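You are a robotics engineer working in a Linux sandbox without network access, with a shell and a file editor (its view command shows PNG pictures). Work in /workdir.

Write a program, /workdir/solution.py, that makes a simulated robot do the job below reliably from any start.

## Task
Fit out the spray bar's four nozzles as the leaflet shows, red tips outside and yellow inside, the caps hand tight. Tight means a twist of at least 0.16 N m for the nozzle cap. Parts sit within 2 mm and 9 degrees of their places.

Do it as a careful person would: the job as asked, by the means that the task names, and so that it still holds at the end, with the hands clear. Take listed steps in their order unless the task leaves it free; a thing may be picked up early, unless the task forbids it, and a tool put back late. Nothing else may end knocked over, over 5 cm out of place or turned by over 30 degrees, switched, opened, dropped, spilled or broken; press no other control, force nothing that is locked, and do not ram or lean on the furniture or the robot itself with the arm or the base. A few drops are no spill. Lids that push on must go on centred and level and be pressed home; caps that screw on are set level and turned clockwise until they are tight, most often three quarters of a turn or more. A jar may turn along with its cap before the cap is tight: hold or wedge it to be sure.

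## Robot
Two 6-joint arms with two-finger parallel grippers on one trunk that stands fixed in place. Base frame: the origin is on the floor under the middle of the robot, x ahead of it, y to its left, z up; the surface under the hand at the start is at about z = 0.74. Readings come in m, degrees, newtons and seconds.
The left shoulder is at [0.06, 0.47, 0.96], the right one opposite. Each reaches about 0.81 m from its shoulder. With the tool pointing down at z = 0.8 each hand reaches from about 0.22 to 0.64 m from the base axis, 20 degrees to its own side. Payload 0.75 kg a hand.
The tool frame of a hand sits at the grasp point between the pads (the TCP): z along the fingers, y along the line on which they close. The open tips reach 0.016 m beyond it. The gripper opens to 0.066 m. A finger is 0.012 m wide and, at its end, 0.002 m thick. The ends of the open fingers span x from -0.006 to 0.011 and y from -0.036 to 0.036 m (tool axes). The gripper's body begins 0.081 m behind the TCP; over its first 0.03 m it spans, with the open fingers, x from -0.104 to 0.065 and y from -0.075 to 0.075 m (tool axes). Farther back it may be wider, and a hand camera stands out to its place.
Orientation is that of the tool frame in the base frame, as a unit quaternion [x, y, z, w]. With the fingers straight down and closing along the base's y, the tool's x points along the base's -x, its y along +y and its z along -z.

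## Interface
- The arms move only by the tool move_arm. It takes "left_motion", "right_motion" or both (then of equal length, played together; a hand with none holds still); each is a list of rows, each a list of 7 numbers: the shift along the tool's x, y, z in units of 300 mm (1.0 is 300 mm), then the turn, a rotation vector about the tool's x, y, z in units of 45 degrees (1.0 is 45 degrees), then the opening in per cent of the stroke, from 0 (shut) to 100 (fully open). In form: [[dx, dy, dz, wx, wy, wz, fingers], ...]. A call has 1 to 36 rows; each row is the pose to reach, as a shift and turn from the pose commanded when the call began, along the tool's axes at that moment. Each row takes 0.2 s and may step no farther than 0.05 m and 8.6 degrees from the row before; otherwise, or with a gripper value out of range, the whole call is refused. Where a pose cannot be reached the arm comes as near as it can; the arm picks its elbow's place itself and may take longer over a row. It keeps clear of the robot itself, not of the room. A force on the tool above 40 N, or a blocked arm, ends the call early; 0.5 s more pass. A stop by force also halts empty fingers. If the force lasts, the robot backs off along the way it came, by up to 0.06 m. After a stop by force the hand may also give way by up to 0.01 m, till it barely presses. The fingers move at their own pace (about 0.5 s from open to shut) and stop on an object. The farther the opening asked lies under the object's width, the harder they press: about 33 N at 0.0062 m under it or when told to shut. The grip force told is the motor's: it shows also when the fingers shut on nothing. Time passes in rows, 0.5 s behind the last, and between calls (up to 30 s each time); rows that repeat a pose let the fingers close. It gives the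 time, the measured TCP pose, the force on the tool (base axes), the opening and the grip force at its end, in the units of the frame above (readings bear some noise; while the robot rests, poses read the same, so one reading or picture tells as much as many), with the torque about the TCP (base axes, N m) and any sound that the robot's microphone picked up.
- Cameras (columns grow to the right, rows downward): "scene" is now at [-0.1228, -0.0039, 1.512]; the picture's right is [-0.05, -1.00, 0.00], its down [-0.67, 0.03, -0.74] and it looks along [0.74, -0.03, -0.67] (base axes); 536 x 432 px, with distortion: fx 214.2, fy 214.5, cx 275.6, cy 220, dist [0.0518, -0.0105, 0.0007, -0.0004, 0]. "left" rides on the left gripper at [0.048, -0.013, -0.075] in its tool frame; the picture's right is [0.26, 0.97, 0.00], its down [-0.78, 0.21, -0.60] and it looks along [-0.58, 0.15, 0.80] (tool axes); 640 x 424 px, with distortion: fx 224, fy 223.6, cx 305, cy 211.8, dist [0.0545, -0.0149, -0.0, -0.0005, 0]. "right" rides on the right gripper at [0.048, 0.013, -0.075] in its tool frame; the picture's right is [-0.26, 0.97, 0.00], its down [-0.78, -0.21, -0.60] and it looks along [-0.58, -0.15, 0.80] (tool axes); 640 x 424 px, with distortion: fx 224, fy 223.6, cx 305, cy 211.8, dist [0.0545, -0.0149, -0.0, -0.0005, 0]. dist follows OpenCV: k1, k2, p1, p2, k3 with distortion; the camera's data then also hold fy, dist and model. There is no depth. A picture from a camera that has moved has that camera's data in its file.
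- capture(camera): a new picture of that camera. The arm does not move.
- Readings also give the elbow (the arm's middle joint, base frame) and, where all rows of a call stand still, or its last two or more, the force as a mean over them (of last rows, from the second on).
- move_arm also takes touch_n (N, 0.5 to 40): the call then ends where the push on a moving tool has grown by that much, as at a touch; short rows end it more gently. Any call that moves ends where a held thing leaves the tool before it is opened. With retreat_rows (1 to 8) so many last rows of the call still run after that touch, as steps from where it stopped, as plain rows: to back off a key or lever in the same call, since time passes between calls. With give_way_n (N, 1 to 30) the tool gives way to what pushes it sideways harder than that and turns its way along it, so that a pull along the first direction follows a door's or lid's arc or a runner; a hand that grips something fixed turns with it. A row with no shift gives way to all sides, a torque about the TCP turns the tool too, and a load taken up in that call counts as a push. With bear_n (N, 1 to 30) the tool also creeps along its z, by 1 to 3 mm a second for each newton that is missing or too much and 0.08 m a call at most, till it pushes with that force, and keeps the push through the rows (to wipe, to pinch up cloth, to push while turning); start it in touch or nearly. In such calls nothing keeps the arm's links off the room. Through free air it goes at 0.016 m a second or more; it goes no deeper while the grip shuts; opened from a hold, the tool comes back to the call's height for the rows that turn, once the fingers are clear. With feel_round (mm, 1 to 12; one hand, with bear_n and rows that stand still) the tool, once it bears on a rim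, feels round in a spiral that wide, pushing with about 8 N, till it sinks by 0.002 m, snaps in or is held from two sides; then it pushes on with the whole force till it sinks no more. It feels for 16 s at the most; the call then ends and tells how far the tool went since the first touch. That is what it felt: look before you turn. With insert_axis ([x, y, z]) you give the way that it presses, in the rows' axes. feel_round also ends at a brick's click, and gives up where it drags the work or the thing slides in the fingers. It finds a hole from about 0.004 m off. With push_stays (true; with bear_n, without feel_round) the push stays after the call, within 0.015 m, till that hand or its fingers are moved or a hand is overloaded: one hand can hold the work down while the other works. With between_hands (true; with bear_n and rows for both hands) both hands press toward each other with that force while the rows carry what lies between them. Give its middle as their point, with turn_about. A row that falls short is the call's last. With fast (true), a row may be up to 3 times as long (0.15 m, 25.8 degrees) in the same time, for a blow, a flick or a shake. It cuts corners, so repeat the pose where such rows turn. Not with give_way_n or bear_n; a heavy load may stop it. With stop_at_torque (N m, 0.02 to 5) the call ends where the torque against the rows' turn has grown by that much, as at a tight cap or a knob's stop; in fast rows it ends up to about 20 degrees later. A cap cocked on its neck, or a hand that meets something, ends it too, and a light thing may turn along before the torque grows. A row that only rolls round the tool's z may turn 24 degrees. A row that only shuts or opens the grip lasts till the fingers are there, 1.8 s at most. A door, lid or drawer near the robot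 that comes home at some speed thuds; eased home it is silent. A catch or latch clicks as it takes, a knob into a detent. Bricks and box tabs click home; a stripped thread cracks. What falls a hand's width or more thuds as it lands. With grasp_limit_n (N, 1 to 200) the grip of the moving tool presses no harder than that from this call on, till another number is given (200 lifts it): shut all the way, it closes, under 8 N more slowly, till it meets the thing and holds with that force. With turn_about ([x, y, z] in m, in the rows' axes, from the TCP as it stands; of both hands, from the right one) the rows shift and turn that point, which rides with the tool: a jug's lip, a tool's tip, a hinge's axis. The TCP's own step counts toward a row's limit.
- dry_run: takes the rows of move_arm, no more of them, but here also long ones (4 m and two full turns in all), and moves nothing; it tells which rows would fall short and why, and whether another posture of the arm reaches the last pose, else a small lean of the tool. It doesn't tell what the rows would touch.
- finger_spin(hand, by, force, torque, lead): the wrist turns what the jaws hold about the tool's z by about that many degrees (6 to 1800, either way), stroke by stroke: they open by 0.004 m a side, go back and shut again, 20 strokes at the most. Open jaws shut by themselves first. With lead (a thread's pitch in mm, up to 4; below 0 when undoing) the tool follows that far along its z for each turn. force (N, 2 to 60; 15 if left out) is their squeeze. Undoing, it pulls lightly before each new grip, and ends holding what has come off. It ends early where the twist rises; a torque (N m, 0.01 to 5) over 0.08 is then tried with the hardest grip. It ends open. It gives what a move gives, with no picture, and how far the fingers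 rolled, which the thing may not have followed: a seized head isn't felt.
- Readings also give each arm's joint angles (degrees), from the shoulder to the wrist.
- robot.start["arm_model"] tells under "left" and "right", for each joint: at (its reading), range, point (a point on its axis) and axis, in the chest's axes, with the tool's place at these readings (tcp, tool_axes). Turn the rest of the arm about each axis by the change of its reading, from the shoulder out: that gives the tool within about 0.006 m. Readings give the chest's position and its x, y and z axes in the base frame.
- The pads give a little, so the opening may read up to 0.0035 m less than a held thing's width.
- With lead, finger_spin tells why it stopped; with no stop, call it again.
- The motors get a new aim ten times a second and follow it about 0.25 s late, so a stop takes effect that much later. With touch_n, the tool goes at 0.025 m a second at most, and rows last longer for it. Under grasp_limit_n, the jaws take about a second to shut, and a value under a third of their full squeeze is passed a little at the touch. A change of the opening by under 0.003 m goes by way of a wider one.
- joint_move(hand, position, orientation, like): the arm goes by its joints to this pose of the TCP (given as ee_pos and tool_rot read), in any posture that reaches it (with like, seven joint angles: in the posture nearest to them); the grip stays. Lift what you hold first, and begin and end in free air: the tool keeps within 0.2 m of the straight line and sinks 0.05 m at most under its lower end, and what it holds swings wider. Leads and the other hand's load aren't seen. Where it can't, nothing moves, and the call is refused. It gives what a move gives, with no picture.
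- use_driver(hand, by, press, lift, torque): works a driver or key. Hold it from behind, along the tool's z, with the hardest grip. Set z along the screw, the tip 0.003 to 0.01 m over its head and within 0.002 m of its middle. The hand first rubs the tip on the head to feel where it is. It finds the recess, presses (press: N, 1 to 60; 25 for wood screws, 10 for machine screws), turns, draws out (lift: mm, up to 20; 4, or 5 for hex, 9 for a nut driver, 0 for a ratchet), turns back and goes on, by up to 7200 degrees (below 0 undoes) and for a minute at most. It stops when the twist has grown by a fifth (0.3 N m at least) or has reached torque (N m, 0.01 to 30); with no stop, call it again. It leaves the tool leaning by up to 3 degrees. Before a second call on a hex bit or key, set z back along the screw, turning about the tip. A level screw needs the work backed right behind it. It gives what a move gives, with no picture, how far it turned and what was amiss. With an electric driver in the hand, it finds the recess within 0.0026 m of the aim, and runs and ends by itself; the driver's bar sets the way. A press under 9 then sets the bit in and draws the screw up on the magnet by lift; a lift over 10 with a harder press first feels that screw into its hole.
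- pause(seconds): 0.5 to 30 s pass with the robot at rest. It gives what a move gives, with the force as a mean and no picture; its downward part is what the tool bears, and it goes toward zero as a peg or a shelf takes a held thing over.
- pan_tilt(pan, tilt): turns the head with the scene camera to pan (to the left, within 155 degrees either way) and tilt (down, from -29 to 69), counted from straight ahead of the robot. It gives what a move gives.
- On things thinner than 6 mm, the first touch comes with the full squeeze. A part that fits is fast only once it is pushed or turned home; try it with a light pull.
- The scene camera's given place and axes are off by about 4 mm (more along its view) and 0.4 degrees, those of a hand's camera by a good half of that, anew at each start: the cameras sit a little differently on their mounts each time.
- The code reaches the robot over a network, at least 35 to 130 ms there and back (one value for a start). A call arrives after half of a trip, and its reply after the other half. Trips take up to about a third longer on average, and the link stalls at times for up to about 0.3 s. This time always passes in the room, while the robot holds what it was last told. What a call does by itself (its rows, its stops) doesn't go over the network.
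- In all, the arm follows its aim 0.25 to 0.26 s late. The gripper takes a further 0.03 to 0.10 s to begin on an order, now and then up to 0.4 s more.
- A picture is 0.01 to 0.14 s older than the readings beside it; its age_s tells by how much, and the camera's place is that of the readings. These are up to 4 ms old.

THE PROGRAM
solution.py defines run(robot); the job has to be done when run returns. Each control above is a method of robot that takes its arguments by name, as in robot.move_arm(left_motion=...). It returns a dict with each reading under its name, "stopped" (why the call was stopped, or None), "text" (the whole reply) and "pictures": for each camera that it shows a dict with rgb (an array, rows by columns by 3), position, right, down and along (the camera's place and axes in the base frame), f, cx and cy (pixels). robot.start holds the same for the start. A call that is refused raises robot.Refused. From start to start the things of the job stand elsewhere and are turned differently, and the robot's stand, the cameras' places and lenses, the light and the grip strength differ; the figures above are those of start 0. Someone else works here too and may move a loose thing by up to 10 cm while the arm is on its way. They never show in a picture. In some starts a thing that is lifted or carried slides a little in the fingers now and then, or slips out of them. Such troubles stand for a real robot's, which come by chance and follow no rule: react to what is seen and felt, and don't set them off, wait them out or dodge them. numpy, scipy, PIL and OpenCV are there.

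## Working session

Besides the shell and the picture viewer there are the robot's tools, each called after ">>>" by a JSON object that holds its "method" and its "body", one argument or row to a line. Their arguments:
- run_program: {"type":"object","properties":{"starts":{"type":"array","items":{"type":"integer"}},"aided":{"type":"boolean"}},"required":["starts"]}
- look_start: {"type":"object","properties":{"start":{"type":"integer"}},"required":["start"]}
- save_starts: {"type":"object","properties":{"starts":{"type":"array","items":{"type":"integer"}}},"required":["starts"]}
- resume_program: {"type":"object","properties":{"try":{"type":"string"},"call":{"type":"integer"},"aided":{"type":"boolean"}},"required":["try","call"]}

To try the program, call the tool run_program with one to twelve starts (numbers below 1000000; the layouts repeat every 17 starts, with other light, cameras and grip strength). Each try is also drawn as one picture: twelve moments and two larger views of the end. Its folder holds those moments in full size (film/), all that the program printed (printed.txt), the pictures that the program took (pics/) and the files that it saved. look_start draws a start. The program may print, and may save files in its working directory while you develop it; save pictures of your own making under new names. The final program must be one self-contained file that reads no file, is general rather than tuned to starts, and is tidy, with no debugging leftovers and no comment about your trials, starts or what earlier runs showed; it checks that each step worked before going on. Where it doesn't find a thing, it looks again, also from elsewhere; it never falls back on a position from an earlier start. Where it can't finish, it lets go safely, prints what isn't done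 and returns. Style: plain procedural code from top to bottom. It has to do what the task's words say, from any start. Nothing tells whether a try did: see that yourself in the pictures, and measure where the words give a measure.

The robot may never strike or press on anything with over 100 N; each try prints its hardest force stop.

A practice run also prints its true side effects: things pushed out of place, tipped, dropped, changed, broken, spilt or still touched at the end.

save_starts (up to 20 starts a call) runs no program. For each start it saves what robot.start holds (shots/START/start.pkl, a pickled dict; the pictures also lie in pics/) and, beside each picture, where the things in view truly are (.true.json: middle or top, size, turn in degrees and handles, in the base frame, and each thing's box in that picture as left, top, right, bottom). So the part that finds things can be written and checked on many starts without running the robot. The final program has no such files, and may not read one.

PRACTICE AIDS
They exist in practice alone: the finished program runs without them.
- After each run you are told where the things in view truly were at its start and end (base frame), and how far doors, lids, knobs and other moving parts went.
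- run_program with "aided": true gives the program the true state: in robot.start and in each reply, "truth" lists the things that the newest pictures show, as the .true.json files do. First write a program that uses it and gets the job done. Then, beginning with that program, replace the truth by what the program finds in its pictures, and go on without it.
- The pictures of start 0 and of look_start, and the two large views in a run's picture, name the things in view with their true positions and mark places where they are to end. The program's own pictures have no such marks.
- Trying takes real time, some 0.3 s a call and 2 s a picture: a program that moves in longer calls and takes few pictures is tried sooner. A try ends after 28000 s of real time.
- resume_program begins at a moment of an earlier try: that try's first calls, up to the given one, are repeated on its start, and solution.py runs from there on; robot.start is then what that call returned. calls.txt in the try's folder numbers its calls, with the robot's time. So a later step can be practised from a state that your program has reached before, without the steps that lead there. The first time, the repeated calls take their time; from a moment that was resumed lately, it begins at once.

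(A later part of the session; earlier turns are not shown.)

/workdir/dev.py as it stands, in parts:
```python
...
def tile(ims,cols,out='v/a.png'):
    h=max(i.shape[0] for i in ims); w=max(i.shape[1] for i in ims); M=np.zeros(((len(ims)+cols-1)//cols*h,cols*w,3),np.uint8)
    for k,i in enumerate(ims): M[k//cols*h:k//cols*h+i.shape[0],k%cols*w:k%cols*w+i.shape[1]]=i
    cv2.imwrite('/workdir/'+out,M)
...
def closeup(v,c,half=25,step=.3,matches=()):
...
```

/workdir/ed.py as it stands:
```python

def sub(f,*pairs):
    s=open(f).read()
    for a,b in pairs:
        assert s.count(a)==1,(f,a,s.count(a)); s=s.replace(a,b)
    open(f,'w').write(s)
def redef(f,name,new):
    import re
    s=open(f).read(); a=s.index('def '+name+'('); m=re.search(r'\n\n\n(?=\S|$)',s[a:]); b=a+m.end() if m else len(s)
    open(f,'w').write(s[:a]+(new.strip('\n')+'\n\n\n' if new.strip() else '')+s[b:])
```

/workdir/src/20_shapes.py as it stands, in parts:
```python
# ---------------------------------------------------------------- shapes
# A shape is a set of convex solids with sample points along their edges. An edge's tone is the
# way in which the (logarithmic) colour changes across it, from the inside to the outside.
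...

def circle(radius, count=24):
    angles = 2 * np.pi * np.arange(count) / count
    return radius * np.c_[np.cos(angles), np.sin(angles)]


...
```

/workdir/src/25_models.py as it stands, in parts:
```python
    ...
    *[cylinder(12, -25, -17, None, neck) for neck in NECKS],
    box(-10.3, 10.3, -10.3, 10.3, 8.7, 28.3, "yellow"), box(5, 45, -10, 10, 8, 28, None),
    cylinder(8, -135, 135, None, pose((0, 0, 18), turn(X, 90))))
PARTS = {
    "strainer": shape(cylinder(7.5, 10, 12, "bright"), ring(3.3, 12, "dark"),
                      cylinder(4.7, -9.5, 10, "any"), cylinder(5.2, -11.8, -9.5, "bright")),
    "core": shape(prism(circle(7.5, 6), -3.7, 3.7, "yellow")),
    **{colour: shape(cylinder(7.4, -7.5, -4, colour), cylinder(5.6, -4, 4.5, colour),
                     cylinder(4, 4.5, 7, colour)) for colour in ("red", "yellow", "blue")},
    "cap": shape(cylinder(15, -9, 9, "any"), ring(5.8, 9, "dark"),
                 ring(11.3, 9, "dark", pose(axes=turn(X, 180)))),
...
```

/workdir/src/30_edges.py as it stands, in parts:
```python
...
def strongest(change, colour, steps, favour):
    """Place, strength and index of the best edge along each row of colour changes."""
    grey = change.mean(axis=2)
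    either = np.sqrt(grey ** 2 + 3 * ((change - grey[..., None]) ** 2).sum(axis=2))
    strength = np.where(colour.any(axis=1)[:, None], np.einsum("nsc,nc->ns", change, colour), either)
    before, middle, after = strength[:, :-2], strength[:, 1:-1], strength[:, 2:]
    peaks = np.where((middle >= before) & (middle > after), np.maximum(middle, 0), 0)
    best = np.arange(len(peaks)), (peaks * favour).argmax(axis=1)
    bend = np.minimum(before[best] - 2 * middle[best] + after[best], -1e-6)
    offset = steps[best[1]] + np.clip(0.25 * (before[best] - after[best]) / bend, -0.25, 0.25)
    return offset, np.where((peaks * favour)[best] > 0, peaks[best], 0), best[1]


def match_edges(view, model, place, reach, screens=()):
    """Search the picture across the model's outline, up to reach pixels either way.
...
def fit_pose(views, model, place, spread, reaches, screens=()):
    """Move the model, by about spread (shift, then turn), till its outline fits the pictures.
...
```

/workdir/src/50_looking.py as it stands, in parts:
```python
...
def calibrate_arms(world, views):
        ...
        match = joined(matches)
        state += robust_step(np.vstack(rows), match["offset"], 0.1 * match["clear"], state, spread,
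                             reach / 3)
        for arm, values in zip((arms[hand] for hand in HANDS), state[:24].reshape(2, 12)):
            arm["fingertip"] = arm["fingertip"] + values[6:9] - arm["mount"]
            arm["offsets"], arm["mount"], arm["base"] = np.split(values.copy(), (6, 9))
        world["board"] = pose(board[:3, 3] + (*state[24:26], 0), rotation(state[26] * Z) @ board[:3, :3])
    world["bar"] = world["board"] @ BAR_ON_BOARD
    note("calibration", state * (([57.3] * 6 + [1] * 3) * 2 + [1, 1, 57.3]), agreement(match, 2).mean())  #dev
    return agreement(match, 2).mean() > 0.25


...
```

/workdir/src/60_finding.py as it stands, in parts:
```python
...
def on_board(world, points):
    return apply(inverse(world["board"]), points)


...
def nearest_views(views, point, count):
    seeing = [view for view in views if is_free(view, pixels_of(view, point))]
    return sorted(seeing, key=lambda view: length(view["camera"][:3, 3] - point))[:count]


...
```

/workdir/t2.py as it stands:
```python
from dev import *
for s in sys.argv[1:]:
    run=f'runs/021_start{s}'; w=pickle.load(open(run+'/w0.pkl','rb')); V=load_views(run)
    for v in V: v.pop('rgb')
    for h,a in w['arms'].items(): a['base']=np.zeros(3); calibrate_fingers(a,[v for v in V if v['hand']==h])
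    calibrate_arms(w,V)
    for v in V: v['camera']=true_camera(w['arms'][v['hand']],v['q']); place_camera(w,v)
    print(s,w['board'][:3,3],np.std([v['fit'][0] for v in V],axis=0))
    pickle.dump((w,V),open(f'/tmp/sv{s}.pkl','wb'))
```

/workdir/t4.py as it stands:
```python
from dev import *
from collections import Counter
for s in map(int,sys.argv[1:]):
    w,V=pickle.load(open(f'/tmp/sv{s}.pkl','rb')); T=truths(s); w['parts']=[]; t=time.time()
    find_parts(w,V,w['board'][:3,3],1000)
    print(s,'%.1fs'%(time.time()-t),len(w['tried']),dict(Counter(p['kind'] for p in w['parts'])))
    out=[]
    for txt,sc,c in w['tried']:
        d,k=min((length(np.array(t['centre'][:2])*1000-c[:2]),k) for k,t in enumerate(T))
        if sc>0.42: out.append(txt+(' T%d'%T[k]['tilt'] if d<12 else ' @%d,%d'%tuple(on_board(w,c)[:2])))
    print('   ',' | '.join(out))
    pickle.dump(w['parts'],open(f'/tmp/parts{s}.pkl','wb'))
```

```bash
cd /workdir; python3 - <<'EOF'
from ed import *
sub('src/50_looking.py',('([57.3] * 6 + [1] * 3) * 2','([57.3] * 6 + [1] * 6) * 2'))
s=open('src/20_shapes.py').read(); a=s.index('# A shape is'); b=s.index('def circle')
s=s[:a]+'''# A shape is a set of convex solids with sample points along their edges. An edge's tone gives the
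# ways in which the (logarithmic) colour may change across it, from the inside to the outside.

TONES = {
    "dark": [(0.33, 0.33, 0.33)] * 2, "bright": [(-0.33, -0.33, -0.33)] * 2,
    "green": [(1.0, -1.0, 0.0)] * 2, "red": [(-0.6, 0.6, 0.0)] * 2,
    "yellow": [(-0.5, -0.35, 0.55)] * 2, "blue": [(0.6, 0.0, -0.6)] * 2,
    "brass": [(-0.3, -0.4, 0.7), (-0.4, 0.0, 0.0)], "grey": [(0.6, -0.7, 1.1), (-0.1, -1.3, 0.4)],
}


'''+s[b:]
open('src/20_shapes.py','w').write(s)
sub('src/30_edges.py',('''    grey = change.mean(axis=2)
    either = np.sqrt(grey ** 2 + 3 * ((change - grey[..., None]) ** 2).sum(axis=2))
    strength = np.where(colour.any(axis=1)[:, None], np.einsum("nsc,nc->ns", change, colour), either)
''','''    strength = (colour @ change.transpose(0, 2, 1)).max(axis=1)
'''))
sub('src/25_models.py',('28.3, "yellow"','28.3, "brass"'),('3.7, "yellow"','3.7, "brass"'),('10, "any"','10, "grey"'),('9, "any"','9, "grey"'))
EOF
(python3 t2.py 18 20 22 27 > /tmp/a.txt &  python3 t2.py 21 23 32 19 > /tmp/b.txt; wait); cat /tmp/a.txt /tmp/b.txt | grep -v fingers
(python3 t4.py 18 22 27 > /tmp/a.txt &  python3 t4.py 21 23 32 > /tmp/b.txt; wait); cat /tmp/a.txt /tmp/b.txt
```

```text
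calibration [ 0.2  -0.09 -0.16  0.65  0.69  0.67  1.78 -2.57 -1.29 -0.51  1.    1.6   0.29 -0.66  0.65 -1.41  1.64 -1.57  1.57  4.86  0.42  1.06 -0.06 -0.09 -1.4  -2.39 -0.33] 0.7
18 [450.6  -42.39 754.  ] [0.47 0.43 0.28 0.07 0.06 0.06]
calibration [-0.13 -0.04  0.11  0.62  1.09  2.22  0.11  3.19 -1.41  0.22  1.54  1.27 -0.17 -0.44  0.53  1.17  0.24 -1.51 -0.2   0.76 -1.02 -0.63 -2.39  0.81  1.06  2.2   0.03] 0.69
20 [501.06  10.2  754.  ] [0.53 0.5  0.4  0.1  0.08 0.09]
calibration [-1.02 -0.61  0.24  2.71  1.13 -5.89 -0.33  0.88  0.56 -0.14  2.65 -1.05  1.6  -0.05 -0.09 -2.78 -0.89  2.3   1.71  1.55 -0.45 -0.08 -1.23  1.19  0.57 -3.62  0.39] 0.66
22 [504.57  12.38 754.  ] [0.52 0.31 0.41 0.08 0.06 0.09]
calibration [ 1.01 -0.08  0.08 -0.69 -2.1   0.25  3.97 -0.79  0.08 -1.48  1.73  1.95 -0.77 -0.45  0.37  0.85  2.22  1.7  -4.89 -1.1   0.56  1.68 -0.26 -3.16 -0.53 -3.76 -0.73] 0.7
27 [455.47  56.24 754.  ] [0.53 0.47 0.23 0.08 0.07 0.08]
calibration [-0.71 -0.14  0.14  1.9   0.5   0.89  2.47  0.84  1.44  0.22  4.43 -0.44 -0.54 -0.33  0.34  3.28 -0.11 -2.35 -0.42  0.68 -1.96  2.11 -1.32  1.22 -5.97 -7.95  0.16] 0.7
21 [454.03  64.05 754.  ] [0.37 0.5  0.33 0.09 0.07 0.06]
calibration [ 0.07 -0.17 -0.33  0.22  0.43  4.06 -1.86 -1.42  0.13  0.04  0.7  -1.14  0.38 -0.15 -0.47 -0.46  0.53  0.8  -5.04  1.77 -0.37 -0.05 -0.68 -2.31  0.02 -0.04  0.03] 0.7
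23 [456.02 -40.04 754.  ] [0.48 0.48 0.3  0.07 0.06 0.07]
calibration [-1.74 -0.53  0.19  4.4   1.67 -0.48 -3.78  0.32  0.24  1.31  2.44 -2.57 -1.05 -0.29  0.03  4.57 -0.37 -0.92 -2.    2.68 -0.77 -0.45 -3.39 -0.13 -2.22  2.44  0.4 ] 0.71
32 [453.78 -37.56 754.  ] [0.4  0.54 0.3  0.08 0.07 0.06]
calibration [-0.49 -0.11  0.02  0.81  0.7  -1.88  0.72  0.42  1.86  1.23 -0.19 -1.41  0.24 -0.34  0.05  0.43 -1.36  3.53 -2.45  0.65  0.68 -2.12 -2.51 -1.96  2.27  6.91  0.3 ] 0.72
19 [506.27  10.91 754.  ] [0.61 0.5  0.37 0.08 0.06 0.07]
18 30.7s 79 {'red': 3, 'blue': 2, 'yellow': 2, 'core': 4, 'cap': 4, 'strainer': 4}
    red 0.93 t1 T0 | red 0.93 t1 T0 | red 0.47 t23 @10,-483 | red 0.44 t156 @-31,-476 | blu 0.91 t2 T0 | blu 0.92 t1 @-15,-244 | yel 0.92 t0/cor 0.71 t6 T0 | yel 0.81 t0/cor 0.61 t29 T0 | yel 0.60 t18/cor 0.87 t2 T0 | yel 0.53 t178/cor 0.83 t5 T0 | yel 0.61 t16/cor 0.85 t8 T0 | yel 0.49 t174/cor 0.79 t3 T0 | cap 0.73 t1 T0 | cap 0.51 t3 T0 | cap 0.51 t2 T0 | cap 0.58 t38 T37 | str 0.76 t0 T0 | str 0.70 t1 T0 | str 0.77 t0 T0 | str 0.71 t0 T0
22 35.0s 89 {'red': 2, 'blue': 2, 'core': 4, 'yellow': 2, 'cap': 4, 'strainer': 5}
    red 0.90 t1 T0 | red 0.89 t0 T0 | red 0.45 t8 @-57,-493 | blu 0.90 t1 @-15,-244 | blu 0.90 t0 T0 | yel 0.51 t173/cor 0.87 t6 T0 | yel 0.58 t18/cor 0.83 t2 T0 | yel 0.89 t0/cor 0.65 t16 @38,-313 | yel 0.87 t1/cor 0.63 t13 T0 | yel 0.54 t30/cor 0.75 t42 T40 | yel 0.61 t21/cor 0.69 t5 T0 | yel 0.30 t172/cor 0.44 t74 @-30,-474 | cap 0.77 t0 T0 | cap 0.51 t3 T0 | cap 0.49 t1 T0 | cap 0.54 t89 T90 | str 0.72 t0 T0 | str 0.73 t0 T0 | str 0.68 t0 T0 | str 0.66 t2 T0 | str 0.48 t96 @-48,-484
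27 25.0s 66 {'red': 2, 'blue': 3, 'core': 4, 'yellow': 2, 'cap': 4, 'strainer': 4}
    red 0.90 t1 T0 | red 0.81 t2 T0 | blu 0.87 t1 @-15,-59 | blu 0.87 t1 @-15,-244 | blu 0.49 t31 @92,-503 | blu 0.44 t91 @84,-472 | yel 0.54 t19/cor 0.86 t3 T0 | yel 0.57 t27/cor 0.85 t2 T0 | yel 0.84 t0/cor 0.60 t40 T0 | yel 0.88 t0/cor 0.70 t8 T0 | yel 0.50 t28/cor 0.82 t4 T0 | yel 0.49 t24/cor 0.73 t2 T0 | cap 0.42 t89 @86,-476 | cap 0.69 t0 T0 | cap 0.54 t0 T0 | cap 0.68 t1 T0 | cap 0.56 t42 T41 | str 0.66 t0 T0 | str 0.66 t3 T0 | str 0.43 t155 @-21,76 | str 0.44 t157 @-12,182 | str 0.65 t85 T83 | str 0.54 t82 T83
21 23.1s 59 {'red': 2, 'blue': 2, 'yellow': 2, 'core': 4, 'cap': 4, 'strainer': 6}
    red 0.74 t1 T0 | red 0.77 t5 @-24,-380 | blu 0.89 t2 @-15,-244 | blu 0.89 t1 T0 | yel 0.89 t1/cor 0.61 t2 T0 | yel 0.91 t0/cor 0.78 t4 T0 | yel 0.57 t24/cor 0.90 t2 T0 | yel 0.53 t21/cor 0.89 t5 T0 | yel 0.54 t17/cor 0.85 t4 T0 | yel 0.56 t20/cor 0.89 t3 T0 | cap 0.46 t120 @88,-495 | cap 0.51 t2 T0 | cap 0.55 t0 T0 | cap 0.44 t89 T90 | cap 0.55 t1 T0 | cap 0.43 t94 @0,-492 | str 0.73 t0 T0 | str 0.71 t1 T0 | str 0.70 t1 T0 | str 0.47 t149 @-19,76 | str 0.47 t163 @-19,132 | str 0.43 t148 @-12,184 | str 0.56 t85 T83
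23 27.6s 66 {'red': 3, 'blue': 2, 'yellow': 2, 'core': 4, 'cap': 5, 'strainer': 4}
    red 0.81 t4 T0 | red 0.81 t1 T0 | red 0.46 t21 @10,-483 | blu 0.86 t1 @-15,-59 | blu 0.90 t1 @-15,-244 | yel 0.92 t0/cor 0.74 t10 T0 | yel 0.92 t0/cor 0.75 t2 T0 | yel 0.52 t18/cor 0.80 t7 T0 | yel 0.59 t18/cor 0.82 t34 T37 | yel 0.46 t20/cor 0.73 t8 T0 | yel 0.44 t25/cor 0.62 t4 T0 | cap 0.54 t91 T90 | cap 0.53 t1 T0 | cap 0.47 t1 T0 | cap 0.56 t2 T0 | cap 0.48 t93 @-51,-487 | str 0.65 t1 T0 | str 0.61 t0 T0 | str 0.64 t1 T0 | str 0.64 t0 T0
32 31.9s 79 {'red': 3, 'blue': 2, 'yellow': 2, 'core': 4, 'cap': 4, 'strainer': 4}
    red 0.83 t1 T0 | red 0.89 t1 T0 | red 0.46 t16 @-62,-495 | blu 0.92 t1 @-15,-59 | blu 0.94 t1 @-15,-244 | yel 0.90 t0/cor 0.68 t4 T0 | yel 0.90 t0/cor 0.53 t7 T0 | yel 0.56 t22/cor 0.88 t1 T0 | yel 0.55 t16/cor 0.91 t5 T0 | yel 0.53 t15/cor 0.85 t2 T0 | yel 0.54 t20/cor 0.79 t85 T90 | cap 0.61 t178 T180 | cap 0.46 t0 T0 | cap 0.51 t2 T0 | cap 0.73 t36 T36 | str 0.66 t2 T0 | str 0.58 t3 T0 | str 0.70 t0 T0 | str 0.69 t0 T0 | str 0.43 t169 @-19,193 | str 0.43 t139 @-4,-495
```

```bash
cd /workdir; sed -i 's/"grey": \[(0.6, -0.7, 1.1), (-0.1, -1.3, 0.4)\]/"grey": [(0.1, 1.25, -0.35), (-0.55, 0.6, -1.0)]/' src/20_shapes.py
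(python3 t4.py 18 22 27 > /tmp/a.txt &  python3 t4.py 21 23 32 > /tmp/b.txt; wait); cat /tmp/a.txt /tmp/b.txt | tr '|' '\n' | grep -v 'red\|blu\|yel' | tr '\n' '|'
cat > t5.py <<'EOF'
from dev import *
ims=[]
for s in (21,32,23,27):
  w,V=pickle.load(open(f'/tmp/sv{s}.pkl','rb'))
  for part in pickle.load(open(f'/tmp/parts{s}.pkl','rb')):
    kind=part['kind']; p=part['place'][:3,3]
    if kind not in('cap','strainer') or not 0.5<part['score']<0.63 or on_board(w,p)[1]<-450: continue
    U=nearest_views(V,p,6)
    ms=[match_edges(v,PARTS[kind],fit_pose([v],PARTS[kind],part['place'],[.5]*3+[0]*3,(3,2))[0],2) for v in U]
    print(s,kind,part['score'],p)
    ims+=[closeup(v,p,20,.22,[m]) for v,m in zip(U,ms)][:4]
tile(ims,8)
EOF
python3 t5.py
```

```text
 cap 0.77 t1 T0 | cap 0.66 t1 T0 | cap 0.67 t0 T0 | cap 0.69 t38 T37 | str 0.76 t0 T0 | str 0.70 t1 T0 | str 0.77 t0 T0 | str 0.71 t1 T0| cap 0.78 t0 T0 | cap 0.64 t0 T0 | cap 0.63 t0 T0 | cap 0.56 t89 T90 | cap 0.43 t103 @0,-493 | str 0.72 t0 T0 | str 0.74 t0 T0 | str 0.68 t0 T0 | str 0.65 t2 T0 | str 0.50 t95 @-48,-484| cap 0.44 t55 @86,-476 | cap 0.70 t1 T0 | cap 0.67 t0 T0 | cap 0.74 t1 T0 | cap 0.68 t41 T41 | str 0.66 t0 T0 | str 0.67 t3 T0 | str 0.44 t156 @-21,76 | str 0.44 t157 @-12,182 | str 0.65 t85 T83 | str 0.55 t82 T83| cap 0.43 t86 @86,-475 | cap 0.47 t91 @88,-495 | cap 0.66 t1 T0 | cap 0.72 t0 T0 | cap 0.50 t89 T90 | cap 0.69 t1 T0 | cap 0.44 t97 @0,-492 | str 0.73 t0 T0 | str 0.71 t1 T0 | str 0.69 t1 T0 | str 0.47 t149 @-19,76 | str 0.47 t164 @-19,132 | str 0.43 t148 @-12,184 | str 0.56 t85 T83 | str 0.42 t164 @-135,-26| cap 0.63 t90 T90 | cap 0.70 t0 T0 | cap 0.59 t1 T0 | cap 0.68 t0 T0 | cap 0.47 t86 @-51,-487 | str 0.65 t1 T0 | str 0.61 t0 T0 | str 0.64 t2 T0 | str 0.65 t1 T0| cap 0.70 t178 T180 | cap 0.62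 t0 T0 | cap 0.69 t0 T0 | cap 0.76 t36 T36 | str 0.65 t2 T0 | str 0.58 t2 T0 | str 0.70 t0 T0 | str 0.67 t0 T0 | str 0.43 t167 @-19,193 | str 0.42 t139 @-4,-495|21 strainer 0.5561170715755844 [268.99 230.13 745.01]
32 cap 0.6183808493425554 [464.16 -36.59 762.86]
32 strainer 0.5811009623973076 [446.95 241.14 765.85]
23 cap 0.6253253025984339 [287.05 -12.54 753.78]
23 cap 0.5869449069942437 [420.45 -22.19 762.59]
23 strainer 0.6051819937176213 [460.56 250.27 765.73]
27 strainer 0.5451184050149842 [277.18 154.35 744.59]
```

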